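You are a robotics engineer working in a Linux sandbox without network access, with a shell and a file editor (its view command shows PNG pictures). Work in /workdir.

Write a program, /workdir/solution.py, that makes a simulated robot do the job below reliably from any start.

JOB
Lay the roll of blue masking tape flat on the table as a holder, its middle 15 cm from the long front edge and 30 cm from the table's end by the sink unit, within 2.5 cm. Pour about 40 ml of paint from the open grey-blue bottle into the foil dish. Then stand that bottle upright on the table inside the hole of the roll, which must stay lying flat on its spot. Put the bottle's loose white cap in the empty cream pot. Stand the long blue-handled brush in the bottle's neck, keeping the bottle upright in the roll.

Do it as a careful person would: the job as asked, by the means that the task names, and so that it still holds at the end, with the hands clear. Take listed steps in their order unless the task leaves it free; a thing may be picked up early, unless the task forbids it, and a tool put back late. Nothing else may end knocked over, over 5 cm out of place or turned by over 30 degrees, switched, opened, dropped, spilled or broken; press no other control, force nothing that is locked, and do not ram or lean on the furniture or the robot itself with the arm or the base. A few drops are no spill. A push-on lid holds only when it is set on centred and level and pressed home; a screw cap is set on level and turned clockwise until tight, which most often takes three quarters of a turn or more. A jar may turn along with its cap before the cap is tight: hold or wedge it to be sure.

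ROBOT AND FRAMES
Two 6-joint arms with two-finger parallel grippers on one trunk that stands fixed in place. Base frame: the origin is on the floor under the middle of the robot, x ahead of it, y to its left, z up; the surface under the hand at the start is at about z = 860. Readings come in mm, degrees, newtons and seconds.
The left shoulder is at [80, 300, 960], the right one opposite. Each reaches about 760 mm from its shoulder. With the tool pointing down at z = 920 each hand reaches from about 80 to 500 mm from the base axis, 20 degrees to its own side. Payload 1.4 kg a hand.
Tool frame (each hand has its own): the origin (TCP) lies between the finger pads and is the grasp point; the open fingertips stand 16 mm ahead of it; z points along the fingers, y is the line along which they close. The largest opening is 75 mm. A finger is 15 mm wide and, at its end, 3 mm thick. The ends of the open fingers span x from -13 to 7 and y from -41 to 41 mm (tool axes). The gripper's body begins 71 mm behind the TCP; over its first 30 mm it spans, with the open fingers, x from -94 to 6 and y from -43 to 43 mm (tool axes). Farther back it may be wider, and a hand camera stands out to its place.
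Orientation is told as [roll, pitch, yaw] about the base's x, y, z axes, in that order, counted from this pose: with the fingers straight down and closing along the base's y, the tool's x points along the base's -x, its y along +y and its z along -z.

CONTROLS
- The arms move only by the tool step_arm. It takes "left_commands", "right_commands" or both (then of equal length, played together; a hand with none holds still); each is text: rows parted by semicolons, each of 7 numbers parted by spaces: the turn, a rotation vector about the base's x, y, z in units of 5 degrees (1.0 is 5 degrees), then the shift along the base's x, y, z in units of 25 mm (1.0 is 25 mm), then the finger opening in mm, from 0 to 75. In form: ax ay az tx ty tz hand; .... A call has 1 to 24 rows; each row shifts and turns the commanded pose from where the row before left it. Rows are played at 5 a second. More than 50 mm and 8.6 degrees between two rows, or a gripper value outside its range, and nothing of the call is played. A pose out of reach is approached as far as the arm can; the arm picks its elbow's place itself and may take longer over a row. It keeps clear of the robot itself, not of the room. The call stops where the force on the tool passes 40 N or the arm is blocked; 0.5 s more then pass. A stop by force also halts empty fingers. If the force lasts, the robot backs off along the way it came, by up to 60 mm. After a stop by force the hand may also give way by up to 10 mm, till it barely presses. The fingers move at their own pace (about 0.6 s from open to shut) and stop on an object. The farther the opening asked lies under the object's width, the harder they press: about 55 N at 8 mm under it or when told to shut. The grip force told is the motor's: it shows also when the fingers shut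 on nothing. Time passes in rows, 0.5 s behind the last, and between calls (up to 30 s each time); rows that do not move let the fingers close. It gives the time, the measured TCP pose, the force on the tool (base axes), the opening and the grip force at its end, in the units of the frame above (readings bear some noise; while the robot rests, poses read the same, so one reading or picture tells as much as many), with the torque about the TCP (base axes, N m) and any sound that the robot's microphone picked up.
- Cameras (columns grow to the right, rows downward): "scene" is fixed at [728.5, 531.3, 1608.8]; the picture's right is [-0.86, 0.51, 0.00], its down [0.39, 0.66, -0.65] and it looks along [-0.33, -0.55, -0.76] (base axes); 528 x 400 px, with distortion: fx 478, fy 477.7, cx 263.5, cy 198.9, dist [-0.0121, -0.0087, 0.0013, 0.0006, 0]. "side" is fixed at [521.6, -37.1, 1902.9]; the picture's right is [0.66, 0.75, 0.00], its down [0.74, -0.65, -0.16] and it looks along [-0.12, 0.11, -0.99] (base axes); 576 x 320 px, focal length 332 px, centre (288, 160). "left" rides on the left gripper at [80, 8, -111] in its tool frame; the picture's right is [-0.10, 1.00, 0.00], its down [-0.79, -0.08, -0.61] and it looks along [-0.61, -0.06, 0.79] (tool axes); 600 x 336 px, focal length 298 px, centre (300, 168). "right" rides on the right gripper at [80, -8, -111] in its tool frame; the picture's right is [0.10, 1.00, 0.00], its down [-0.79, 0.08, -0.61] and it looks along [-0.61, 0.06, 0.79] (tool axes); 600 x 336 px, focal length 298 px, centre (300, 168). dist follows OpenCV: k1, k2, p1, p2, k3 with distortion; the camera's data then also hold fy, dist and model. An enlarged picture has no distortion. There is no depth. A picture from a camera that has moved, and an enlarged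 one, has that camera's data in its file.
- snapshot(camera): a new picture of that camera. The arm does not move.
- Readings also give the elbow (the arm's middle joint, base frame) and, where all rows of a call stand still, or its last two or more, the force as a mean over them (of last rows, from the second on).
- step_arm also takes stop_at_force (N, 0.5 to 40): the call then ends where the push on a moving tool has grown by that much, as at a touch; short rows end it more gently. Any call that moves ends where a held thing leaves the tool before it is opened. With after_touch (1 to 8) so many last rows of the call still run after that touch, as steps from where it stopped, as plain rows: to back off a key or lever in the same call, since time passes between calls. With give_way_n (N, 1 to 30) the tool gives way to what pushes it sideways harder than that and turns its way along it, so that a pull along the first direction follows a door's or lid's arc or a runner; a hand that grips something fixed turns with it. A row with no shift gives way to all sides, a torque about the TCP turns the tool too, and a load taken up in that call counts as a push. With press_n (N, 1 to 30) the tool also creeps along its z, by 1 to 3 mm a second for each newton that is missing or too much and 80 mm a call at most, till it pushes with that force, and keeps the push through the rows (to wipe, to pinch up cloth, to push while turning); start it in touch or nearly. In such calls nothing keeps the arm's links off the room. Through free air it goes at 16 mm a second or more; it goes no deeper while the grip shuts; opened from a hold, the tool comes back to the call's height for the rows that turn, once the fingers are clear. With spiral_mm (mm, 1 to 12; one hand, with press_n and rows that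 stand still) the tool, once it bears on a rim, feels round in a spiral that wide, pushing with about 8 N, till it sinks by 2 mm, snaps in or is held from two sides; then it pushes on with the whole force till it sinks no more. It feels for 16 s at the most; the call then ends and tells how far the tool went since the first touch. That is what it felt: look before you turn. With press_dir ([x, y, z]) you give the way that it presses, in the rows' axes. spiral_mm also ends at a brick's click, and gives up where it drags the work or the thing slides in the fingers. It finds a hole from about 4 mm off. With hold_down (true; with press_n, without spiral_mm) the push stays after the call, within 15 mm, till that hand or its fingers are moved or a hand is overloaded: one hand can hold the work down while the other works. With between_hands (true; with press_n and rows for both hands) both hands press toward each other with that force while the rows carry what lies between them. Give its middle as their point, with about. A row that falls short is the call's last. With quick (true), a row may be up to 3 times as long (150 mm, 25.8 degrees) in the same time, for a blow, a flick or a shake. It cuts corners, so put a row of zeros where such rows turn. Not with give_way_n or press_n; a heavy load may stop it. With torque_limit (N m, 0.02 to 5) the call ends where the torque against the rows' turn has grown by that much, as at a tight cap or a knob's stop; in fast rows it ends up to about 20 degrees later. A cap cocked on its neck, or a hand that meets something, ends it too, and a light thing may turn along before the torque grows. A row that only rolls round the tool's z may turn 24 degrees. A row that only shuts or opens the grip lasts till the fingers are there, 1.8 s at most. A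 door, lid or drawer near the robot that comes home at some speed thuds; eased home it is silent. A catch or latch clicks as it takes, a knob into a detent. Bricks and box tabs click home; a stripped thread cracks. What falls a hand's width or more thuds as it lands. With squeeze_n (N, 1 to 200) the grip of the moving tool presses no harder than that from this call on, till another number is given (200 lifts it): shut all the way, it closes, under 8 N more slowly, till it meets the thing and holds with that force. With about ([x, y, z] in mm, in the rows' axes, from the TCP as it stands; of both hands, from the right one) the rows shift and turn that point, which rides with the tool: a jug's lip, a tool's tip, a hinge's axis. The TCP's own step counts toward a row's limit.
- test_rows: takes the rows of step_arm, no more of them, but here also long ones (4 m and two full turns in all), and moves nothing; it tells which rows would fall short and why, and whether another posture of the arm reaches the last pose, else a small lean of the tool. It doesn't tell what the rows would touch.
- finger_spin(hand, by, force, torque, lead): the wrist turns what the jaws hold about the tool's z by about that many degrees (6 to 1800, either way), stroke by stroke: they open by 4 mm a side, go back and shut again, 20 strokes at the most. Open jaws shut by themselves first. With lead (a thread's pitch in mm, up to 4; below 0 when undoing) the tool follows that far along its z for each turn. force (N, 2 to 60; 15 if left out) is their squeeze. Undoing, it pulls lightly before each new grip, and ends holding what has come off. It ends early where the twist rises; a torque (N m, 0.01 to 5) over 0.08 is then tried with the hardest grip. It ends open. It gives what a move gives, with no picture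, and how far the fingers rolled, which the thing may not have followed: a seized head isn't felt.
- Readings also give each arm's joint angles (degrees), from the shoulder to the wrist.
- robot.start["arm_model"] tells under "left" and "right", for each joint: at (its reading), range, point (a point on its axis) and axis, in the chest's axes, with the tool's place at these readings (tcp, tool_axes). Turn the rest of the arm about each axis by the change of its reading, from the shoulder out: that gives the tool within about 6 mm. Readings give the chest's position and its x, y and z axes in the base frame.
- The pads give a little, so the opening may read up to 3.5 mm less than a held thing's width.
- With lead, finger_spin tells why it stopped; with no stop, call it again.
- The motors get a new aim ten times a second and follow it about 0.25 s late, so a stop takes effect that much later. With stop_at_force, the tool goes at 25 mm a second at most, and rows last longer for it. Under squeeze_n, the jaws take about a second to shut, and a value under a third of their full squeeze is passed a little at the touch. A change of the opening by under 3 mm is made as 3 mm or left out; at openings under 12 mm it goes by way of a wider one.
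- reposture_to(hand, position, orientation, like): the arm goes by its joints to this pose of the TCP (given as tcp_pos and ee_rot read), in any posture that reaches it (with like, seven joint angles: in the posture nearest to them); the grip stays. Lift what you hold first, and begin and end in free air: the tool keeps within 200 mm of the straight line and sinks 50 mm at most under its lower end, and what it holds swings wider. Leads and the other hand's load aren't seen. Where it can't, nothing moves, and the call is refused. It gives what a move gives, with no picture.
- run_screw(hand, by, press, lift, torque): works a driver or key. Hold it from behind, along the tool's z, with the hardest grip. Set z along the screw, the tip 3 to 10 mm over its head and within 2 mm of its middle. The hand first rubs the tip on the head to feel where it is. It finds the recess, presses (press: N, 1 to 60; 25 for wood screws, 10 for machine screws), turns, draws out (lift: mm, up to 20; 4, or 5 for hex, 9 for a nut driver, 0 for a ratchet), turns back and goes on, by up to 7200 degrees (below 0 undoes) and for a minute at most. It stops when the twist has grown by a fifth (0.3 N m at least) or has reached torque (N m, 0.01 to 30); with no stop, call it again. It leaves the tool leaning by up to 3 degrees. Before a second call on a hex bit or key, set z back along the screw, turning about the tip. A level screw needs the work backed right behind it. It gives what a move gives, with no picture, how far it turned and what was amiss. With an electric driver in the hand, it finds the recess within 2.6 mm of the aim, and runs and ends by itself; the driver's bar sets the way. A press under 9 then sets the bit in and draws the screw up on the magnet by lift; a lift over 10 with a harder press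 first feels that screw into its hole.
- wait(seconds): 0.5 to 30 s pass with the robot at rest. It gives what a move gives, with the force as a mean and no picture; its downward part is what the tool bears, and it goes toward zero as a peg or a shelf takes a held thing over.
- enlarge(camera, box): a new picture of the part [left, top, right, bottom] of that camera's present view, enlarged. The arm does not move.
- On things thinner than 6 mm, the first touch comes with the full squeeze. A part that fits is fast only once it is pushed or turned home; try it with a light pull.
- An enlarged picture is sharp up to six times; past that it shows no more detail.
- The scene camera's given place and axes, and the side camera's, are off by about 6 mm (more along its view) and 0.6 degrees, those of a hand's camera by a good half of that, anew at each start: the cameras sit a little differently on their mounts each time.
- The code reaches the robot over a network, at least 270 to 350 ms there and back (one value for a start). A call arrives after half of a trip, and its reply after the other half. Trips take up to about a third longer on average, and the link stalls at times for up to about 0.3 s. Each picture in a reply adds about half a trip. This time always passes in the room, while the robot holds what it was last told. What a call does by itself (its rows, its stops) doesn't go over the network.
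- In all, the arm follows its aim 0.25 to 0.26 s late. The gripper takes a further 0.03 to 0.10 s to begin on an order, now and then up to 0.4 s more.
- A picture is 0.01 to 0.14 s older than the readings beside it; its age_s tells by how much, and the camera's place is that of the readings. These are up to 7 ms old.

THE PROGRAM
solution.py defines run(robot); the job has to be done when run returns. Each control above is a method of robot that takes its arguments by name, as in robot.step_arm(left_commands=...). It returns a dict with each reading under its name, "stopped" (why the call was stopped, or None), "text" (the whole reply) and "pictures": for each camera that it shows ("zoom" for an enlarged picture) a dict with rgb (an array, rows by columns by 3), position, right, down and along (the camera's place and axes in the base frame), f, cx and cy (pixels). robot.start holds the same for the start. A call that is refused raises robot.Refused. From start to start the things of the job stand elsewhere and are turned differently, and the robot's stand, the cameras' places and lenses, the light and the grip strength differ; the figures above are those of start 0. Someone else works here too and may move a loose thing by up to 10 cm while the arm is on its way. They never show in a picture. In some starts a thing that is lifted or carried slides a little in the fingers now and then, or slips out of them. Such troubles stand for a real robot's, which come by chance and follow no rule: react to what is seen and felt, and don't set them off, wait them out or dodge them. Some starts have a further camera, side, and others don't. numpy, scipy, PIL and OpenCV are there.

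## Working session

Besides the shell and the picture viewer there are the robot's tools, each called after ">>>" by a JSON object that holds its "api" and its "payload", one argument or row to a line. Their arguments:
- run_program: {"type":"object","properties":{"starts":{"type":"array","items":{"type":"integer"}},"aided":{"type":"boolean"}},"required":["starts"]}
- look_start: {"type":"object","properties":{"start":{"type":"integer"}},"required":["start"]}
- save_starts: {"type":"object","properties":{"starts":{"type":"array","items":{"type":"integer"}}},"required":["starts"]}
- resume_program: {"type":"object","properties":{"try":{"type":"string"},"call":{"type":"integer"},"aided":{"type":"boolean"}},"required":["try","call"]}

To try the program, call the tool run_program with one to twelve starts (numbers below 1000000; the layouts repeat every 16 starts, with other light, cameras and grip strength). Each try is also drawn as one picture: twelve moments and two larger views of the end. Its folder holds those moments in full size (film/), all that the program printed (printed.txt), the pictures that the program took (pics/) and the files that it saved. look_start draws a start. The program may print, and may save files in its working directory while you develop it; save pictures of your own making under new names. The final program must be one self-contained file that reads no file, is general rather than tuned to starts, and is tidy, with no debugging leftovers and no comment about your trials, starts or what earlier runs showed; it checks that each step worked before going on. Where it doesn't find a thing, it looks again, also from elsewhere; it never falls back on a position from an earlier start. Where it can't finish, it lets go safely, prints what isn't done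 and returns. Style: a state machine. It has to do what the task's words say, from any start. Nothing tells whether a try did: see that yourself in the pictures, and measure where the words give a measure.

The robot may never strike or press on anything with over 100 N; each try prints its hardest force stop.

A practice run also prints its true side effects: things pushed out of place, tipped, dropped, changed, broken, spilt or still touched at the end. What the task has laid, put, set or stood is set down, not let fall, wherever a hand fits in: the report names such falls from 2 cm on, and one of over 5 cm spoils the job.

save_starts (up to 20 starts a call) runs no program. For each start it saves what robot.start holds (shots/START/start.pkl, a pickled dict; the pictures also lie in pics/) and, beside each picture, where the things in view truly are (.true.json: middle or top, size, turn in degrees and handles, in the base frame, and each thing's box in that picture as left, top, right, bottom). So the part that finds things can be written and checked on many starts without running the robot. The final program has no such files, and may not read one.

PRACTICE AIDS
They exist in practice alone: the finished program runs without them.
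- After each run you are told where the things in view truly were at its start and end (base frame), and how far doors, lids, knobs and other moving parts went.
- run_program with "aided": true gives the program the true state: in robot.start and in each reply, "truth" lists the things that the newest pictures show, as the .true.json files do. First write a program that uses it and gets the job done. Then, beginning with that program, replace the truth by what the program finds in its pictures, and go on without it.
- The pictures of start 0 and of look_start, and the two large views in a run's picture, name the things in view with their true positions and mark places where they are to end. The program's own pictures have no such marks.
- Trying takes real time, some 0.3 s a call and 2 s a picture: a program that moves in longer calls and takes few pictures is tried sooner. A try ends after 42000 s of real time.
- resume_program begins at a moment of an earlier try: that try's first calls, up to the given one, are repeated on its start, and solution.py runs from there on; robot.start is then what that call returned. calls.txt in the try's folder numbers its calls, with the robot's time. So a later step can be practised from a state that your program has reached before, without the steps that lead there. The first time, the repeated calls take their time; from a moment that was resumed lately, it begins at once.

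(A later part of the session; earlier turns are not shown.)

```bash
cd /workdir/dev/parts; cat 50_vision.py 55_arm.py
```

```text
# ----------------------------------------------------------------------------------------------------
# Pictures and fits
# ----------------------------------------------------------------------------------------------------

def blur(image, sigma):
    return cv2.GaussianBlur(image, (0, 0), sigma)


def edge_directions(image):
    """The direction of the edge at each pixel as a doubled angle, of length 1 at a strong edge."""
    gx, gy = (np.atleast_3d(cv2.Sobel(image, -1, *order)) / 4 for order in ((1, 0), (0, 1)))
    xx, yy, xy = (gx * gx).sum(2), (gy * gy).sum(2), (gx * gy).sum(2)
    return blur(np.dstack([xx - yy, 2 * xy]) / (xx + yy + 30)[..., None], 0.9)


def camera_pose(picture):
    axes = np.array([picture["right"], picture["down"], picture["along"]], float).T
    return pose(Rotation.from_matrix(axes).as_matrix(), np.array(picture["position"], float))


class Layer:
    """A picture, shrunk by a whole factor, and the maps that fits read from it."""

    def __init__(self, rgb, free, shrink):
        size = (rgb.shape[1] // shrink, rgb.shape[0] // shrink)
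        self.scale = np.array(size) / rgb.shape[1::-1]
        self.shrink = shrink
        self.rgb = cv2.resize(rgb.astype(np.float32), size, interpolation=cv2.INTER_AREA)
        self.free = cv2.resize(free.astype(np.float32), size, interpolation=cv2.INTER_AREA)[..., None] > 0.5

    @cached_property
    def lab(self):
        return blur(cv2.cvtColor(self.rgb / 255, cv2.COLOR_RGB2Lab), 0.7)

    @cached_property
    def grain(self):
        """Near 1 on the fine, bright texture of fluted foil."""
        light = np.log(self.rgb.mean(2) + 15)
        busy = blur(ramp(np.abs(blur(light, 0.4) - blur(light, 1.3)), 0.015, 0.07), 1.3)
        disc = cv2.getStructuringElement(cv2.MORPH_ELLIPSE, (5, 5))
        return blur(cv2.erode(cv2.morphologyEx(ramp(busy, 0.15, 0.6), cv2.MORPH_CLOSE, disc), disc), 0.8)

    @cached_property
    def outlines(self):
        return edge_directions(self.lab)

    @cached_property
    def grain_outlines(self):
        return edge_directions(40 * self.grain)

    @cached_property
    def cues(self):
        """How much each pixel looks BLUE, NAVY, CREAM, PALE, TEAL, ORANGE and like the GRAIN of fluted foil."""
        r, g, b = np.moveaxis(blur(self.rgb, 0.6), 2, 0)
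        most, least = np.maximum(np.maximum(r, g), b), np.minimum(np.minimum(r, g), b)
        yellow = (g - b - np.abs(r - g) / 2) / (most + 20)
        warmth = np.log((r + 12) / (b + 12))
        blueness = (b - (r + g) / 2) / (b + 20)
        return np.dstack([
            ramp(blueness, 0.1, 0.28),
            ramp((b - g) / (b + 20), 0.42, 0.55),
            ramp(yellow, 0.0, 0.1) * ramp(yellow, 0.6, 0.45),
            ramp(np.sqrt(least), 6, 14) * ramp((most - least) / (most + 20), 0.4, 0.25),
            ramp((np.minimum(g, b) - r) / (most + 12), 0.02, 0.14),
            ramp(warmth - blur(warmth, 3), 0.05, 0.3) * ramp(warmth, 0.1, 0.5),
            self.grain,
        ]) * self.free

    def read(self, image, pixels):
        """Interpolates a map of this layer at pixels of the full picture."""
        flat = ((pixels.reshape(-1, 2) + 0.5) * self.scale - 0.5).astype(np.float32)
        rows = np.resize(flat, (len(flat) // 1024 + 1, 1024, 2))
        values = cv2.remap(image, rows, None, cv2.INTER_LINEAR, borderMode=cv2.BORDER_REPLICATE)
        return values.reshape((-1,) + image.shape[2:])[:len(flat)].reshape(pixels.shape[:-1] + image.shape[2:])

    def colour(self, pixels, cues):
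        index = np.clip((pixels + 0.5) * self.scale, 0, np.array(self.rgb.shape[1::-1]) - 1).astype(int)
        return self.cues[index[..., 1], index[..., 0], cues]

    def agreement(self, outlines, pixels, normals):
        """1 where an edge with that normal runs through a pixel, -1 where one runs across it."""
        doubled = np.stack([normals[..., 0] ** 2 - normals[..., 1] ** 2, 2 * normals[..., 0] * normals[..., 1]], -1)
        return np.sum(self.read(outlines, pixels) * doubled, -1)

    def edges(self, image, pixels, normals, window):
        """How far along each normal the likeliest edge of a map lies, and how strong it is."""
        steps = np.arange(-window - 2, window + 3)
        along = normals[:, None, ::-1] * [1, -1]
        cut = sum(self.read(image, pixels[:, None] + self.shrink * (steps[:, None] * normals[:, None] + aside * along))
                  for aside in (-1.5, 0, 1.5)) / 3
        slope = length((cut[:, 2:] - cut[:, :-2]).reshape(len(cut), len(steps) - 2, -1))
        before, here, after = slope[:, :-2], slope[:, 1:-1], slope[:, 2:]
        merit = ((here >= before) & (here > after)) * np.minimum(here, 20) * np.exp(-(steps[2:-2] / window) ** 2)
        best = np.arange(len(cut)), merit.argmax(1)
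        fraction = (before - after)[best] / np.minimum(2 * (before - 2 * here + after)[best], -1e-6)
        return (steps[2:-2][best[1]] + np.clip(fraction, -0.5, 0.5)) * self.shrink, here[best] * (merit[best] > 0)


class View:
    """A picture of a hand's camera, with the posture that it was taken in."""

    def __init__(self, picture, arm, gap=None):
        self.arm, self.rgb, self.focal = arm, picture["rgb"], picture["f"]
        self.centre = np.array([picture["cx"], picture["cy"]]) - 0.5
        self.size = np.array(self.rgb.shape[1::-1])
        self.q = arm.chain.joints(camera_pose(picture) @ inverse(arm.camera.offset))
        self.free = self.past_fingers(arm.gap if gap is None else gap)
        self.layers = {}

    def past_fingers(self, gap):
        """The pixels that the hand itself does not hide."""
        pieces = [finger[k:k + 2].reshape(-1, 3) for finger in finger_corners(gap) for k in range(len(finger) - 1)]
        pieces.append(vector(*grid([-94, 7], [-60, 60], [-66, -90])))
        hidden = np.zeros(self.rgb.shape[:2], np.uint8)
        for piece in pieces:
            pixels = self.project(place(inverse(self.arm.camera.local()), piece))
            cv2.fillConvexPoly(hidden, cv2.convexHull(pixels.astype(np.int32)), 1)
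        free = cv2.distanceTransform(1 - hidden, cv2.DIST_L2, 3) > 0.025 * self.focal
        return np.pad(free[2:-2, 2:-2], 2)

    def layer(self, shrink):
        if shrink not in self.layers:
            self.layers[shrink] = Layer(self.rgb, self.free, shrink)
        return self.layers[shrink]

    def layer_for(self, distance, pixels_per_mm):
        return self.layer(int(np.clip(round(self.focal / distance / pixels_per_mm), 1, 6)))

    def pose(self):
        return self.arm.pose(self.q) @ self.arm.camera.local()

    def errors(self, frame):
        return {**self.arm.errors(frame, self.q), self.arm.camera.name: adjoint(self.pose(), frame)}

    def project(self, seen):
        """Pixels of points that are given in the camera's frame."""
        return self.centre + self.focal * seen[..., :2] / np.maximum(seen[..., 2:], 1)

    def frames(self, seen, border=3, past_fingers=True):
        """Whether points that are given in the camera's frame lie in the picture."""
        pixels = self.project(seen)
        index = np.clip(np.round(pixels), 0, self.size - 1).astype(int)
        inside = (seen[..., 2] > 30) & np.all(np.abs(pixels - self.size / 2) < self.size / 2 - border, -1)
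        return inside & (self.free[index[..., 1], index[..., 0]] | (not past_fingers))

    def shows(self, points, past_fingers=True):
        """Whether points of the room lie in the picture."""
        return self.frames(place(inverse(self.pose()), points), past_fingers=past_fingers)

    def edge_pixels(self, relative, points, tangents):
        """Pixels and normals of edge points of a frame whose pose from the camera is `relative`."""
        pixels = self.project(place(relative, points))
        along = unit(self.project(place(relative, points + 0.1 * tangents)) - pixels)
        return pixels, along[..., ::-1] * [1, -1]

    def pixel_motion(self, relative, points):
        """How the pixels of points move with a twist of their frame, by point, pixel axis and twist axis."""
        nudged = place(relative @ twist(0.01 * np.eye(6)), points)
        return np.moveaxis(self.project(nudged) - self.project(place(relative, points)), 0, -1) / 0.01


class Fit:
    """The twist that lays a shape best onto a picture, given its expected pose and the spread of that."""

    def __init__(self, view, shape, expected, spread, visible):
        self.view, self.shape, self.visible, self.spread = view, shape, visible, spread
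        self.expected, self.relative = expected, inverse(view.pose()) @ expected
        self.distance = length(place(self.relative, shape.height / 2 * Z[None])[0])
        self.coarse = view.layer_for(self.distance, 1.0)
        self.twist, self.information = np.zeros(6), np.zeros((6, 6))
        self.quality = self.colour = self.outline = 0.0
        self.aim(self.coarse)

    @property
    def pose(self):
        return self.expected @ twist(self.twist)

    def aim(self, layer):
        """Lays out the template for the present twist and notes which parts of it are in plain view."""
        self.now = self.relative @ twist(self.twist)
        step = 3 * layer.shrink * self.distance / self.view.focal
        self.template = template = self.shape.template(origin(inverse(self.now)), step)
        shown = self.visible(place(self.pose, np.vstack([template.points, template.rib_points, template.spots])))
        self.edge_shown, self.rib_shown, self.spot_shown = np.split(
            shown, np.cumsum([len(template.points), len(template.rib_points)]))
        self.share = self.edge_shown.mean()

    def scores(self, twists):
        """Colour and outline scores (1 is perfect) of the template under each of some further twists."""
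        template, view, layer, moved = self.template, self.view, self.coarse, self.now @ twist(twists)

        def agreement(outlines, points, tangents, shown):
            normals = view.edge_pixels(self.now, points[shown], tangents[shown])[1]
            return layer.agreement(outlines, view.project(place(moved, points[shown])), normals).mean(-1)

        outline = agreement(layer.grain_outlines if self.shape.ribs else layer.outlines,
                            template.points, template.tangents, self.edge_shown)
        if self.rib_shown.any():
            outline = (outline + agreement(layer.outlines, template.rib_points, template.rib_tangents, self.rib_shown)) / 2
        if not len(template.spots):
            return outline, outline
        weights = template.weights * self.spot_shown
        colour = layer.colour(view.project(place(moved, template.spots)), template.cues) @ weights
        return colour / max(weights[weights > 0].sum(), 0.3), outline

    def search(self, spread):
        """Tries twists on grids along the directions of `spread` that move the picture most."""
        variances, directions = np.linalg.eigh(spread)
        root = directions * np.sqrt(np.maximum(variances, 0))
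        motion = self.view.pixel_motion(self.now, self.template.points[self.edge_shown]) @ root
        _, pixels, modes = np.linalg.svd(motion.reshape(-1, 6) / np.sqrt(len(motion)), full_matrices=False)
        modes, pixels = modes @ root.T, pixels / self.coarse.shrink + 1e-6
        best = np.zeros(6)
        for pair, reach in (((0, 1), 3.5), ((2, 3), 3), ((0, 1), 1), ((2, 4), 1.5), ((0, 1), 0.4)):
            counts = [int(np.clip(reach * pixels[k] / 1.3, 0 if pixels[k] < 0.4 else 2, 22)) for k in pair]
            trials = np.tile(best, ((2 * counts[0] + 1) * (2 * counts[1] + 1), 1))
            trials[:, pair] += np.transpose(grid(*[np.arange(-n, n + 1) * reach / max(n, 1) for n in counts]))
            colour, outline = self.scores(trials @ modes)
            best = trials[np.argmax(0.5 * colour + outline - 0.004 * np.sum(trials ** 2, 1))]
        self.twist = self.twist + best @ modes

    def refine(self):
        """Gauss-Newton steps on the distances between the template's edges and the picture's."""
        prior = np.linalg.inv(self.spread)
        fine = self.coarse if self.shape.ribs else self.view.layer_for(self.distance, 3.0)
        for layer, window in ((self.coarse, 4), (self.coarse, 3), (self.coarse, 2), (fine, 3), (fine, 2), (fine, 2)):
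            self.aim(layer)
            if self.edge_shown.sum() < 8:
                return
            points = self.template.points[self.edge_shown]
            pixels, normals = self.view.edge_pixels(self.now, points, self.template.tangents[self.edge_shown])
            misses, strengths = layer.edges(40 * layer.grain if self.shape.ribs else layer.lab, pixels, normals, window)
            rows = np.einsum("np,npk->nk", normals, self.view.pixel_motion(self.now, points))
            step = np.zeros(6)
            for _ in range(3):
                left = (misses - rows @ step) / layer.shrink
                weights = ramp(strengths, 1, 10) / (1 + (left / (0.3 * window)) ** 2) / layer.shrink ** 2
                self.information = rows.T @ (weights[:, None] * rows)
                step = np.linalg.solve(self.information + prior, rows.T @ (weights * misses) - prior @ self.twist)
            self.twist = self.twist + step

    def run(self, spread):
        if self.edge_shown.sum() >= 8 and self.share > 0.15:
            self.search(spread)
            self.refine()
            self.aim(self.coarse)
        if self.edge_shown.sum() >= 8 and self.share > 0.2:
            self.colour, self.outline = (score[0] for score in self.scores(np.zeros((1, 6))))
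            self.quality = np.sqrt(max(self.colour, 0) * max(self.outline, 0)) * min(1.0, 0.5 + 0.75 * self.share)
        return self


def likely_poses(view, thing, top, spots, count):
    """The resting poses over some spots of the table at which a picture's colours suit a thing best."""
    shape, to_camera = thing.shape, inverse(view.pose()) @ top.pose()
    eye = origin(inverse(to_camera))
    seen = place(to_camera, spots + min(shape.height / 2, shape.radius) * Z)
    pixels = view.project(seen)
    inside = (seen[:, 2] > 40) & np.all(np.abs(pixels - view.size / 2) < view.size / 2 + 20, -1)
    if not inside.any():
        return []
    layer = view.layer_for(np.median(length(seen[inside])), 1.0)
    if shape.lying:
        spots = spots[inside & (layer.colour(pixels, BLUE) > 0.5)]
        around = view.project(place(to_camera, (spots[:, None] + 14 * heading(np.arange(0, 360, 30))).reshape(-1, 3)))
        spots = spots[layer.colour(around, BLUE).reshape(-1, 12).mean(1) < 0.45][:1500]
        which, yaws = grid(np.arange(len(spots)), np.arange(0, 360, 3))
        groups = [(thing.resting_pose(spots[which.astype(int)], yaws), np.array([-400.0, 0, shape.height / 2]))]
    else:
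        spots = spots[inside]
        band = np.digitize(np.degrees(np.arcsin(unit(eye - spots)[:, 2])), [35, 55])
        groups = [(thing.resting_pose(spots[band == k], bearing(eye - spots[band == k])), 400 * heading(rise)[[0, 2, 1]])
                  for k, rise in enumerate((27, 45, 66))]
    scores = []
    for poses, typical_eye in groups:
        template = Template(shape, typical_eye, 8.0)
        for part in np.array_split(poses, len(poses) // 5000 + 1):
            pixels = view.project(place(to_camera @ part, template.spots))
            scores.append(layer.colour(pixels, template.cues) @ template.weights)
    poses, scores = np.concatenate([poses for poses, _ in groups]), np.concatenate(scores)
    ends = place(poses, np.array([0 * Z, shape.height * Z]))
    result = []
    while len(result) < count and len(scores) and scores.max() > 0.15:
        best = scores.argmax()
        result.append(poses[best])
        scores[length(ends - ends[best]).max(1) < 25] = 0
    return result


# ----------------------------------------------------------------------------------------------------
# Moving an arm
# ----------------------------------------------------------------------------------------------------

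OFFSET_SIGMA = np.array([1.0, 1.0, 1.1, 1.5, 1.6, 2.8])
PLAY_SIGMA = np.array([0.2, 0.2, 0.2, 0.25, 0.25, 0.3])
STIFFNESS = np.array([80.0, 80.0, 80.0, 10.0, 10.0, 10.0])     # N m a radian
FRICTION = np.array([0.3, 0.5, 0.65, 0.45, 0.2, 0.35])         # degrees that a joint trails its command
MOUNT_SIGMA = [0.35, 0.35, 0.35, 2.0, 2.0, 3.8]
SHAKE = np.outer([1.6, 1.6, -1.3, -1.3, 1, 1, -0.75, -0.75, 0.5, 0.5, -0.25, 0], FRICTION * [1, 1, -1, 1, 1, 1])


class Setback(Exception):
    """A step did not go as planned; it may be tried again."""


def read_pose(reply, side):
    rotation = Rotation.from_euler("xyz", reply[f"{side}_ee_rot"], degrees=True).as_matrix()
    return pose(rotation, np.array(reply[f"{side}_tcp_pos"])) @ TOOL_DOWN


class Arm:
    def __init__(self, robot, side, belief):
        self.robot, self.side, self.belief = robot, side, belief
        self.chain = Chain([60, 300 if side == "left" else -300, 960])
        self.note(robot.start)
        self.command, self.opening = self.chain.tool(self.q), self.gap
        self.aim = self.sent = self.play_at = self.q
        self.lead = np.zeros(6)
        self.load, self.mass = None, 0.0
        belief.reset(f"{side} offsets", OFFSET_SIGMA)
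        belief.reset(f"{side} play", PLAY_SIGMA)
        self.camera = Body(belief, f"{side} camera")
        mount = inverse(read_pose(robot.start, side)) @ camera_pose(robot.start["pictures"][side])
        self.camera.attach(self, mount, MOUNT_SIGMA)
        self.lens = View(robot.start["pictures"][side], self, SHUT)

    def note(self, reply):
        self.q = self.chain.joints(read_pose(reply, self.side))
        self.gap = reply[f"{self.side}_finger_gap"]

    @property
    def grip_pose(self):
        return inverse(self.load.local())

    def true_joints(self, q=None):
        return (self.q if q is None else q) + self.belief[f"{self.side} offsets"] + self.belief[f"{self.side} play"]

    def pose(self, q=None):
        return self.chain.tool(self.true_joints(q))

    def errors(self, frame, q=None):
        _, points, axes = self.chain.forward(self.true_joints(q))
        columns = twists_in(frame, axes, points)
        return {f"{self.side} offsets": columns, f"{self.side} play": columns}

    def view(self, around=None):
        """A new picture of the hand's camera, enlarged around some points if these are given."""
        if around is None:
            picture = self.robot.snapshot(camera=self.side)["pictures"][self.side]
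        else:
            pixels, size = self.lens.project(place(inverse(self.camera.pose()), around)), self.lens.size
            half = size / 2 * np.clip(((np.ptp(pixels, axis=0) + 30) / size).max(), 1 / 6, 1)
            middle = np.clip((pixels.min(0) + pixels.max(0)) / 2, half, size - half)
            box = [int(round(value)) for value in (*middle - half, *middle + half)]
            picture = self.robot.enlarge(camera=self.side, box=box)["pictures"]["zoom"]
        view = View(picture, self)
        self.q = view.q
        return view

    def fade_play(self, q):
        """What is known of the joints' play holds only near the posture that it was seen in."""
        self.belief.fade(f"{self.side} play", PLAY_SIGMA, np.exp(-np.abs(q - self.play_at).max() / 20))
        self.play_at = q

    def balls(self, q, gap=None, load=True):
        """Balls (x, y, z, radius, may touch) around the arm and its load, for stacks of true joint angles."""
        tool, joints, _ = self.chain.forward(q)
        hand = hand_balls(self.gap if gap is None else gap, origin(self.camera.offset))
        if load and self.load:
            held = self.load.shape.balls()
            hand = np.vstack([hand, np.c_[place(self.load.local(), held[:, :3]), held[:, 3], np.ones(len(held))]])
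        shares = np.linspace(0, 1, 6)[:, None]
        forearm = joints[..., 2:3, :] * (1 - shares) + joints[..., 3:4, :] * shares
        centres = np.concatenate([place(tool, hand[:, :3]), forearm, joints[..., 4:5, :]], -2)
        rest = np.vstack([hand[:, 3:], np.tile([45.0, 0], (7, 1))])
        return np.concatenate([centres, np.broadcast_to(rest, centres.shape[:-1] + (2,))], -1)

    def bulk(self, load=True):
        """A few balls (x, y, z, radius) around the arm as it stands."""
        balls = self.balls(self.true_joints(), load=False)
        thin = balls[:, 3] < 1
        fingers = balls[thin, :4][::3] + [0, 0, 0, 7]
        return np.vstack([fingers, balls[~thin, :4]] + ([self.load.balls()] if load and self.load else []))

    def sag(self, q):
        """Degrees by which each joint gives way to a kilogram at the middle of the load."""
        tool, points, axes = self.chain.forward(q)
        middle = place(tool @ self.load.local(), self.load.shape.height / 2 * Z[None]) if self.load else points
        return np.degrees(-9.81e-3 * np.cross(axes, middle - points)[..., 2] / STIFFNESS)

    def play(self, rows, gap=None, **options):
        """Plays rows of turns and shifts.  After a stop, the arm takes up from where it is."""
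        self.opening = self.opening if gap is None else gap
        text = ";".join(" ".join(f"{value:.4f}" for value in (*row[:3] / 5, *row[3:] / 25, self.opening)) for row in rows)
        reply = self.robot.step_arm(**{f"{self.side}_commands": text}, **options)
        self.note(reply)
        if reply["stopped"]:
            self.aim, self.lead = self.q, np.zeros(6)
            self.sent = self.q - self.mass * self.sag(self.true_joints())
            self.command = self.chain.tool(self.sent)
            raise Setback(reply["stopped"])

    def grip(self, gap, **options):
        self.play(np.zeros((4, 6)), gap, **options)

    def send(self, commands, gap=None):
        """Plays one row for each of some commanded joint postures."""
        poses = np.concatenate([self.command[None], self.chain.tool(commands)])
        turns = untwist(poses[1:] @ inverse(poses[:-1]))[:, :3]
        self.play(np.c_[turns, np.diff(origin(poses), axis=0)], gap)
        self.sent, self.command = commands[-1], poses[-1]

    def drive(self, path, gap=None, mass=None):
        """Follows true joint angles row by row, leading the soft joints by their friction and their sag."""
        aims = path - self.true_joints(np.zeros(6))
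        masses = np.linspace(self.mass, self.mass if mass is None else mass, len(aims) + 1)[1:]
        leads = []
        for step in np.diff(np.vstack([self.aim, aims]), axis=0):
            self.lead = np.clip(self.lead + 6 * step, -FRICTION, FRICTION)
            leads.append(self.lead)
        self.send(aims + leads - masses[:, None] * self.sag(path), gap)
        self.aim, self.mass = aims[-1], masses[-1]

    def bear(self, mass):
        """Takes up a weight, or hands it over to the table, without moving."""
        self.drive(np.tile(self.true_joints(self.aim), (3 + int(30 * abs(mass - self.mass)), 1)), mass=mass)

    def move(self, path, speed=30.0, gap=None):
        """Goes along a polyline of true joint angles, easing in and out; `speed` is in mm a row."""
        path = np.vstack([self.true_joints(self.aim), path])
        fine = np.vstack([np.linspace(a, b, 8, endpoint=False) for a, b in itertools.pairwise(path)] + [path[-1]])
        tools = self.chain.tool(fine)
        steps = untwist(inverse(tools[:-1]) @ tools[1:])
        rows = np.r_[0, np.cumsum(np.maximum(length(steps[:, 3:]), 6 * length(steps[:, :3])) / speed + 1e-9)]
        calls = int(rows[-1] // 16) + 1
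        shares = np.linspace(0, 1, int(1.25 * rows[-1] / calls) + 3)[1:]
        shares = np.r_[shares - 0.22 * np.sin(2 * np.pi * shares) / (2 * np.pi), 1]
        for call in range(calls):
            along = (call + shares) * rows[-1] / calls
            self.drive(np.stack([np.interp(along, rows, joint) for joint in fine.T], -1), gap)

    def line(self, goal, speed=12.0, gap=None):
        """Takes the tool straight to a true pose."""
        path = self.chain.joints(blend(self.pose(self.aim), goal, np.linspace(0, 1, 9)[1:]))
        if self.chain.margin(path[-1]) < -1:
            raise Setback(f"the {self.side} arm does not reach")
        self.move(path, speed, gap)

    def miss(self):
        """How far the fingertips, and the far end of the load, are from where they should be."""
        points = place(self.load.local(), self.load.shape.height * Z[None]) if self.load else -40 * Z[None]
        points = np.vstack([points, FINGERTIP * Z])
        return length(place(self.chain.tool(self.aim), points) - place(self.chain.tool(self.q), points)).max()

    def correct(self, gain):
        """Lays a miss to the commanded pose, so that the next move makes up for it."""
        self.command = self.chain.tool(self.sent + gain * (self.q - self.aim))

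    def settle(self, tolerance=2.0):
        """Shakes the friction out of the joints, and corrects the command until the readings are right."""
        for _ in range(4):
            self.lead = np.zeros(6)
            self.send(self.aim + SHAKE - self.mass * self.sag(self.true_joints(self.aim)))
            if self.miss() < tolerance:
                break
            self.correct(0.8)

    def creep(self, goal):
        """Takes the tool straight to a pose, and makes up on the last bit for what it has missed till then."""
        start = self.pose(self.aim)
        self.line(blend(goal, start, [min(5 / (length(origin(goal) - origin(start)) + 0.1), 0.5)])[0], 8)
        self.correct(0.8 * (self.miss() < 8))
        self.line(goal, 2)
```

```bash
cd /workdir/dev/parts; cat 60_scene.py 65_planner.py 70_grips.py
```

```text
# ----------------------------------------------------------------------------------------------------
# Finding and following the things and the table's corner
# ----------------------------------------------------------------------------------------------------

CONFIRMED, FOUND, PLAIN = 0.33, 0.45, 0.62     # least quality of a fit: where expected, when sought, when not sought
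ROUGH = np.diag(np.square([2.0, 2.0, 2.0, 5.0, 5.0, 5.0]))
REACH = 740.0


class Scene:
    def __init__(self, belief, arms):
        self.belief, self.arms = belief, arms
        self.top = TableTop(belief)
        self.things = {name: Thing(belief, name, shape) for name, shape in SHAPES.items()}
        self.corner = Body(belief, "corner", TABLE_WIRE)     # x runs in from the front edge, y out over the sink end
        spots = vector(*grid(np.arange(250, 800, 4), np.arange(-700, 700, 4)), 0)
        self.spots = spots[np.min([length((spots - arm.chain.root)[:, :2]) for arm in arms], 0) < REACH]

    def others(self, *things):
        return [thing for thing in self.things.values() if thing.known and thing not in things]

    def visibility(self, view, thing=None):
        """A test of which points a view shows, past the other things and the other arm."""
        eye = origin(view.pose())
        blockers = [(other.shape, inverse(other.pose())) for other in self.others(thing)]
        balls = np.vstack([arm.bulk(load=False) for arm in self.arms if arm is not view.arm])

        def visible(points):
            result = shadowed(points, eye, balls, 0)
            for shape, back in blockers:
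                local, local_eye = place(back, points), place(back, eye[None])[0]
                near = length(np.cross(unit(local - local_eye), shape.height / 2 * Z - local_eye)) < shape.size / 2 + 2
                if near.any():
                    result[near] |= shape.covers(local[near], local_eye)
            return view.shows(points) & ~result

        return visible

    def prior(self, view, body):
        """How the belief's errors move a body in a view, and the spread that they and the fit's own give."""
        view.arm.fade_play(view.q)
        frame, middle, floor = body.pose(), body.middle, body.shape.floor
        jacobian = self.belief.jacobian(body.errors(frame)) - self.belief.jacobian(view.errors(frame))
        sight = middle - origin(view.pose())
        facing = shift(middle) @ turn(Z, bearing(sight)) @ turn(Y, np.degrees(np.arccos(unit(sight)[2])))
        root = adjoint(facing, frame) * [floor[0], floor[0], floor[0] / 2, floor[1], floor[1], floor[2] * length(sight)]
        return jacobian, jacobian @ self.belief.covariance @ jacobian.T + root @ root.T

    def follow(self, view, body, search=None, visible=None):
        """Fits a body where it is expected, and takes the fit in if it is a good one."""
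        jacobian, spread = self.prior(view, body)
        fit = Fit(view, body.shape, body.pose(), spread, visible or self.visibility(view, body))
        fit.run(spread if search is None else search)
        fit.good = fit.quality > CONFIRMED and fit.twist @ np.linalg.solve(spread, fit.twist) < 30
        if fit.good:
            self.belief.update(jacobian, spread, fit.twist, fit.information)
        return fit

    def check_mount(self, view):
        """Learns from the open fingers in a picture how the camera sits on the hand."""
        fingers = Body(self.belief, "fingers", finger_wire(view.arm.gap))
        fingers.attach(view.arm, np.eye(4), np.zeros(6))
        return self.follow(view, fingers, visible=lambda points: view.shows(points, past_fingers=False))

    def find_corner(self, views):
        """Finds the table's front edge and its sink end as the lines on its top that the views agree on."""
        def support(frames, line):
            """By frame, the mean edge agreement along a line; the frames' last index steps across the line."""
            total, count = 0, 0
            for view in views:
                seen = view.shows(place(frames.reshape(-1, 4, 4), line).reshape(-1, 3)).reshape(frames.shape[:-2] + (-1,))
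                layer = view.layer(1)
                pixels, normals = view.edge_pixels(inverse(view.pose()) @ frames, line, unit(line[-1] - line[0]))
                total = total + maximum_filter1d(np.sum(layer.agreement(layer.outlines, pixels, normals) * seen, -1), 5)
                count = count + maximum_filter1d(seen.sum(-1), 5)
            return total / (count + 20)

        inner = min(thing.middle[0] for thing in self.others())
        yaws, steps = np.arange(-6, 6.1, 0.75)[:, None], np.arange(0, 400, 2.0)
        frames = self.top.pose() @ shift(vector(inner + 30 - steps, 0, 0)) @ turn(Z, yaws) @ shift(400 * Y)
        scores = support(frames, FRONT_EDGE[:65])
        front = frames[np.unravel_index(scores.argmax(), scores.shape)]
        inner = max(place(inverse(front), thing.middle[None])[0, 1] for thing in self.others())
        frames = front @ shift((inner + 1.5 * steps[:, None]) * Y)
        end_scores = support(frames, END_EDGE)
        if min(scores.max(), end_scores.max()) > 0.22:
            corner = inverse(self.top.pose()) @ frames[end_scores.argmax()]
            self.corner.attach(self.top, corner, [0, 0, 0.6, 5, 5, 0])
            for view in views:
                self.follow(view, self.corner)

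    def appraise(self, view, thing, guess):
        """The quality and the resting pose of a thing's fit near a guess, whatever is believed of it."""
        fit = Fit(view, thing.shape, self.top.pose() @ guess, 4 * ROUGH, self.visibility(view, thing)).run(ROUGH)
        eye, axis = origin(view.pose()), np.array([0 * Z, thing.shape.height * Z])
        ends, heights = place(fit.pose, axis), place(self.top.pose() @ guess, axis)[:, 2:]
        ends = eye + (ends - eye) * (heights - eye[2]) / (ends[:, 2:] - eye[2])
        return fit.quality, thing.resting_pose(ends.mean(0), bearing(ends[1] - ends[0]))

    def candidates(self, view, thing, near=None):
        """(quality, resting pose) of the places in a view that look like a thing, the best first."""
        spots = self.spots if near is None else self.spots[length((self.spots - near)[:, :2]) < 180]
        result = []
        for guess in likely_poses(view, thing, self.top, spots, 4):
            ways = [guess, guess @ END_FOR_END] if thing.shape.lying else [guess]
            result.append(max((self.appraise(view, thing, way) for way in ways), key=itemgetter(0)))
        return sorted(result, key=itemgetter(0), reverse=True)

    def adopt(self, view, thing, offset):
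        thing.rest(self.top, offset, 25.0)
        return self.follow(view, thing, ROUGH)

    def discover(self, view, thing, least=FOUND):
        """Searches a view for a thing that is not where it was."""
        found = self.candidates(view, thing, thing.middle)
        return bool(found) and found[0][0] > least and self.adopt(view, thing, found[0][1]).good

    def review(self, view, wanted=None):
        """Brings up to date what a view shows, searching for what has plainly gone.  Gives the things seen."""
        if view.arm.gap > 20 and not view.arm.load:
            self.check_mount(view)
        things = sorted(self.others(), key=lambda thing: thing is not wanted)
        fits = {thing: self.follow(view, thing) for thing in things}
        seen = {thing for thing in things if fits[thing].good}
        for thing in things:
            gone = fits[thing].share > 0.7 and fits[thing].quality < 0.2
            if thing not in seen and thing.carrier is self.top and (gone or thing is wanted):
                if self.discover(view, thing, FOUND if thing is wanted else PLAIN):
                    seen.add(thing)
        return seen

    def survey(self, views):
        """Finds the things that are not known yet, each where most views agree, and fits all in every view."""
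        for thing in self.things.values():
            found = [] if thing.known else [(quality, offset, view) for view in views
                                            for quality, offset in self.candidates(view, thing)]
            if found:
                middles = place(np.array([offset for _, offset, _ in found]), thing.shape.height / 2 * Z[None])[:, 0]
                qualities = np.array([quality for quality, _, _ in found])
                support = (length(middles[:, None] - middles) < 45) @ qualities ** 3 + qualities
                quality, offset, view = found[np.argmax(support * (qualities > FOUND))]
                if quality > FOUND:
                    self.adopt(view, thing, offset)
        for view in views:
            for thing in self.others():
                self.follow(view, thing)


def shadowed(points, eye, balls, margin):
    """Whether a ball lies on the sight line before each point, from an eye or from each of a stack of eyes."""
    rays, to_balls = points - eye[..., None, :], balls[:, :3] - eye[..., None, :]
    along = unit(rays) @ np.swapaxes(to_balls, -1, -2)
    aside = np.sum(to_balls ** 2, -1)[..., None, :] - along ** 2
    return np.any((aside < (balls[:, 3] + margin) ** 2) & (along > 0) & (along < length(rays)[..., None]), -1)


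# ----------------------------------------------------------------------------------------------------
# Planning
# ----------------------------------------------------------------------------------------------------

ROOM = 20.0                            # clearance that counts as plenty
BACK_OF_TABLE = ((255, 12), (295, 100))     # from this far behind the front edge, other things stand this high
SIGHT = heading(113)[[0, 2, 1]]        # a line of sight, in the tool frame, that passes well over the fingers


@dataclass
class Options:
    """Ways to do a move: poses by way and by station along it, and how well each way is liked."""
    ways: np.ndarray
    merit: np.ndarray
    touching: tuple = ()               # what the fingers and their load are meant to come near
    gap: float = None


@dataclass
class Plan:
    score: float
    index: int = None
    way: np.ndarray = None

    def __bool__(self):
        return self.way is not None


NO_PLAN = Plan(-np.inf)
best_of = partial(max, key=attrgetter("score"), default=NO_PLAN)


class Planner:
    def __init__(self, scene):
        self.scene = scene

    def other(self, arm):
        return next(other for other in self.scene.arms if other is not arm)

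    def clearance(self, arm, q, gap=None, touching=(), load=True):
        """The least distance of an arm from anything, for stacks of true joint angles."""
        scene, balls = self.scene, arm.balls(q, gap, load)
        centres, radii, exempt = balls[..., :3], balls[..., 3], 1000 * balls[..., 4]
        heights = centres[..., 2] - scene.top.height
        gaps = [heights + exempt * (scene.top in touching) - radii]
        gaps += [thing.distance(centres) + exempt * (thing in touching) - radii for thing in scene.others(arm.load)]
        if scene.corner.known:
            depths = (centres - origin(scene.corner.pose())) @ axis_of(scene.corner.pose(), 0)
            for start, height in BACK_OF_TABLE:
                gap = np.maximum(start - depths, heights - height) - radii
                gaps.append(np.maximum(gap, 5 + gap / 15))
        other = self.other(arm)
        if other not in touching:
            bulk = other.bulk()
            apart = (cdist(centres.reshape(-1, 3), bulk[:, :3]) - bulk[:, 3]).min(1)
            gaps.append(apart.reshape(radii.shape) - radii - 25)
        return np.min(gaps, 0).min(-1)

    def choose(self, arm, options, load=True):
        """The way of the tool with the best sum of merit, joint travel to spare and clearance."""
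        q = arm.chain.joints(options.ways)
        margins = arm.chain.margin(q).min(-1)
        strain = np.abs(q[..., 4:] - [90, 0]).sum(-1).max(-1)
        hopes = np.where(margins > 2.5, options.merit - 1.5 * np.maximum(10 - margins, 0) - 0.03 * strain, -np.inf)
        order, best = np.argsort(-hopes)[:np.isfinite(hopes).sum()], NO_PLAN
        for batch in np.array_split(order, len(order) // 20 + 1)[:25]:
            if not len(batch) or best.score >= hopes[batch[0]]:
                break
            rooms = self.clearance(arm, q[batch], options.gap, options.touching, load).min(-1)
            scores = np.where(rooms > 1, hopes[batch] - 40 * ramp(rooms, ROOM, 0) ** 2, -np.inf)
            if scores.max() > best.score:
                best = Plan(scores.max(), batch[scores.argmax()], options.ways[batch[scores.argmax()]])
        return best

    def route(self, arm, goal, gap=None):
        """The shortest of some raised and drawn-in paths of joint angles that keeps clear on its way to a pose."""
        ends = np.array([arm.true_joints(arm.aim), arm.chain.joints(goal)])
        rise, back = grid([0, 40, 90, 150, 220], [0, 60, 130, 220])
        offsets = rise[:, None, None] * Z - back[:, None, None] * heading(ends[:, 0])
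        vias = arm.chain.joints(shift(offsets) @ arm.chain.tool(ends))
        firsts, lasts = (vias[(arm.chain.margin(vias[:, k]) > 2) | (rise + back == 0), k] for k in (0, 1))
        paths = np.array([[ends[0], first, last, ends[1]] for first in firsts for last in lasts])
        paths = paths[np.argsort(length(np.diff(origin(arm.chain.tool(paths)), axis=1)).sum(1))]
        gap = max(arm.gap, arm.gap if gap is None else gap)
        at_ends = self.clearance(arm, ends, gap)
        best, best_shortfall = None, np.inf
        for path in paths[:200]:
            counts = 2 + (np.abs(np.diff(path, axis=0)) * [3, 2, 2, 1, 1, 0.5]).max(1).astype(int) // 6
            q = np.vstack([np.linspace(a, b, count) for a, b, count in zip(path, path[1:], counts)])
            from_ends = length(origin(arm.chain.tool(q))[:, None] - origin(arm.chain.tool(ends)))
            wanted = np.minimum((at_ends - 2 + 0.15 * from_ends).min(1), 1.5 * ROOM)
            shortfall = (wanted - self.clearance(arm, q, gap)).max()
            if shortfall < best_shortfall - 1:
                best, best_shortfall = path, shortfall
            if best_shortfall < 1:
                break
        if best_shortfall > 15:
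            raise Setback(f"no clear path for the {arm.side} arm")
        return best[1:]

    def vantage(self, arm, points, distance, rise, things=(), shunned=()):
        """A pose from which the camera sees some points of some things, from about a distance and an elevation.

        It looks another way than the `shunned` lines of sight, as far as it can.
        """
        target = points.mean(0)
        azimuth, tilt, roll, far = grid(np.arange(-75, 76, 15), np.arange(-20, 101, 10), np.arange(-90, 91, 30),
                                        distance * np.array([1, 1.2, 1.45, 1.75, 2.1]))
        turned = tool_pose(np.zeros(3), bearing(target - arm.chain.root) + azimuth, tilt, roll)
        sights = turned[:, :3, :3] @ SIGHT
        eyes = target - far[:, None] * sights
        tools = shift(eyes) @ turned @ shift(-origin(arm.camera.offset))
        merit = -0.6 * np.abs(np.degrees(np.arcsin(-sights[:, 2])) - rise) - 30 * np.log(far / distance)
        for sight in shunned:
            merit += 0.6 * np.minimum(np.degrees(np.arccos(np.clip(sights @ sight, -1, 1))), 60)
        keep = arm.chain.margin(arm.chain.joints(tools)) > 3
        blockers = [self.other(arm).bulk(load=False)] + [thing.balls() for thing in self.scene.others(*things)]
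        framed = arm.lens.frames(place(inverse(tools[keep] @ arm.camera.offset), points), border=15)
        shown = framed & ~shadowed(points, eyes[keep], np.vstack(blockers), 4)
        return self.choose(arm, Options(tools[keep, None], merit[keep] + 90 * shown.mean(1), gap=SHUT))


# ----------------------------------------------------------------------------------------------------
# Ways to hold the things and to put them in their places.  A grip is the tool's pose in the thing's frame.
# ----------------------------------------------------------------------------------------------------

@dataclass
class Handling:
    width: float         # between the fingers
    opening: float
    squeeze: float       # N
    mass: float          # kg
    grips: np.ndarray
    merits: np.ndarray


def tape_handling():
    """By its wall, one finger in the hole."""
    tilt, side = grid([0, 15, 25, 35, 45], [-1, 1])
    height = 4 + FINGERTIP * np.cos(np.radians(tilt)) + 4 * np.sin(np.radians(tilt))
    return Handling(18, 42, 25, 0.1, tool_pose(vector(0, 46 * side, height), 0, tilt), -0.15 * tilt)


def bottle_handling():
    """From the side, over its middle."""
    tilt, height = grid([62, 70, 78], [80, 90, 100])
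    merits = -0.2 * np.abs(tilt - 72) - 0.2 * (height - 80)
    return Handling(51, WIDE_OPEN, 30, 0.27, tool_pose(vector(0, 0, height), 0, tilt), merits)


def cap_handling():
    """By the very fingertips, so that it can be lowered deep into the pot."""
    tilt = np.array([0.0, 15, 30, 45])
    return Handling(30, 56, 12, 0.0, tool_pose(11 * Z, 0, tilt) @ shift((4 - FINGERTIP) * Z), -0.1 * tilt)


def brush_handling(places=(57,), rolls=(0,)):
    """Across the handle, with the bristles toward the camera's side unless the roll is 180."""
    along, pitch, roll = grid(places, [-20, -10, 0, 10, 20, 30, 40], rolls)
    grips = shift(along[:, None] * Z) @ turn(Y, -90.0) @ tool_pose(np.zeros(3), 180.0, pitch, roll) @ shift((3.5 - FINGERTIP) * Z)
    return Handling(6, 32, 20, 0.0, grips, -0.15 * np.abs(pitch))


def along_fingers(tools, distances):
    return tools[:, None] @ shift(np.asarray(distances, float)[:, None] * Z)


def raised(tools, heights):
    return shift(np.asarray(heights, float)[:, None] * Z) @ tools[:, None]


def at_rest(thing, poses, grip):
    """The tool's poses, and their merits, for a thing that rests in any of some poses and is spun about its axis."""
    spins = np.arange(-20, 21, 5.0) if thing.shape.lying else np.arange(0, 360, 10.0)
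    tools = (poses[:, None] @ turn(Z, spins) @ grip).reshape(-1, 4, 4)
    return tools, np.tile(-0.6 * np.abs(spins) * thing.shape.lying, len(poses))


def to_pick(scene, thing, opening, grip):
    """Stations: well before the thing, just before it, at it, and lifted."""
    tools, merit = at_rest(thing, thing.pose()[None], grip)
    ways = np.concatenate([along_fingers(tools, [-85, -30, 0]), raised(tools, [30])], 1)
    return Options(ways, merit, (thing, scene.top), opening)


def to_set_down(scene, thing, poses, grip, hover=30, into=None):
    """Stations: over the place, down on it, and drawn back."""
    tools, merit = at_rest(thing, poses, grip)
    ways = np.concatenate([raised(tools, [hover, 0]), along_fingers(tools, [-75])], 1)
    return Options(ways, merit, (thing, scene.top, into))


POUR_ANGLES = np.array([0, 25, 45, 60, 70, 80, 90, 100, 108.0])
LIP_HEIGHTS = np.array([195, 178, 150, 122, 102, 84, 75, 72, 72.0])


def tipped(scene, direction, spin, angles):
    """Poses of the bottle as it tips toward a direction, with its lip over the dish."""
    bottle, dish = scene.things["bottle"], scene.things["dish"]
    lip = vector(np.interp(angles, [0, 45, 80], [0, 15, 8]), 0, np.interp(angles, POUR_ANGLES, LIP_HEIGHTS))
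    to_lip = shift(np.array([bottle.shape.profile[-1][0], 0, bottle.shape.height]))
    facing = shift(origin(dish.pose())) @ turn(Z, direction)
    return facing[..., None, :, :] @ shift(lip) @ turn(Y, angles) @ inverse(to_lip) @ turn(Z, spin)[..., None, :, :]


def pour_ways(scene, arm):
    """Directions to tip the bottle in, and its spins, that have the hand beside the line of the pour."""
    azimuth, side, skew = grid(np.arange(-60, 61, 10), [-1, 1], [-15, 0, 15])
    across = bearing(scene.things["dish"].middle - arm.chain.root) + azimuth
    return across + 90 * side, skew - 90 * side


def to_pour(scene, arm, grip):
    """Stations: the bottle at each of POUR_ANGLES, best with its mouth toward the other arm."""
    directions, spins = pour_ways(scene, arm)
    tools = tipped(scene, directions, spins - bearing(axis_of(grip, 2)), POUR_ANGLES) @ grip
    merits = -8 * np.sign(arm.chain.root[1]) * heading(directions)[:, 1] - 0.2 * np.abs(np.abs(spins) - 90)
    return Options(tools, merits)


def into_pot(scene, grip):
    """Stations: before the pot, over its rim, and as deep in it as the fingers fit."""
    cap, pot = scene.things["cap"], scene.things["pot"]
    azimuth, tilt, roll = grid(np.arange(-90, 91, 15), np.arange(0, 61, 7.5), np.arange(-90, 91, 30))
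    turned = tool_pose(np.zeros(3), azimuth, tilt, roll)
    hand = hand_balls(CAP_RELEASE, np.zeros(3))
    rims = 15.3 * heading(np.arange(0, 360, 30)) + np.array([0, cap.shape.height])[:, None, None] * Z
    points = place(turned, np.vstack([hand[hand[:, 4] > 0, :3], place(inverse(grip), rims.reshape(-1, 3))]))
    lowest = points[..., 2].min(1)
    heights = points[..., 2] - lowest[:, None]
    cap_tilt = np.degrees(np.arccos(np.clip(axis_of(turned @ inverse(grip), 2)[:, 2], -1, 1)))
    ways, merits = [], []
    for level in np.arange(12, 48, 4.0):
        walls = np.interp(level + heights, [0, 60, 62, 68], [26, 31, 31, 100])
        centres = np.zeros((len(turned), 2))
        for step in 12 * 0.8 ** np.arange(20):
            offsets = points[..., :2] - centres[:, None]
            tightest = np.arange(len(turned)), np.argmin(walls - length(offsets), 1)
            centres += step * unit(offsets[tightest])
        spare = np.min(walls - length(points[..., :2] - centres[:, None]), 1)
        tools = shift(origin(pot.pose()) + np.c_[-centres, level - lowest]) @ turned
        over = shift((pot.shape.height + 12 - level) * Z) @ tools
        ways.append(np.concatenate([along_fingers(over, [-45, 0]), tools[:, None]], 1))
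        merits.append(np.where(spare > 1.5, -level - 5 * np.maximum(4.5 - spare, 0) - 0.15 * cap_tilt, -np.inf))
    return Options(np.concatenate(ways), np.concatenate(merits), (cap, pot))


CAP_RELEASE = 35.0
BRUSH_DEPTHS = np.array([-35, -10, 25, 60, 100, 140.0])      # of the bristles' tip under the bottle's lip


def into_bottle(scene, arm, grip):
    """Stations: the brush's tip at each of BRUSH_DEPTHS, and the hand drawn back."""
    brush, bottle = scene.things["brush"], scene.things["bottle"]
    neck = place(bottle.pose(), (bottle.shape.height - 4) * Z[None])[0]
    azimuth, first, last = grid(np.arange(-40, 41, 10), [-8, 0, 6, 12, 18], [-7, -3, 0, 5])
    leans = first[:, None] + (last - first)[:, None] * ramp(BRUSH_DEPTHS, 25, 120)
    facing = shift(neck) @ turn(Z, bearing(neck - arm.chain.root) + azimuth)
    poses = facing[:, None] @ turn(Y, 180 - leans) @ shift((BRUSH_DEPTHS[:, None] - 4 - brush.shape.height) * Z)
    tools = poses @ turn(Z, 180 - bearing(axis_of(grip, 2))) @ grip
    ways = np.concatenate([tools, along_fingers(tools[:, -1], [-50])], 1)
    return Options(ways, -0.6 * np.abs(first) - 0.5 * np.abs(last), (brush, bottle, scene.top, scene.things["tape"]))
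```

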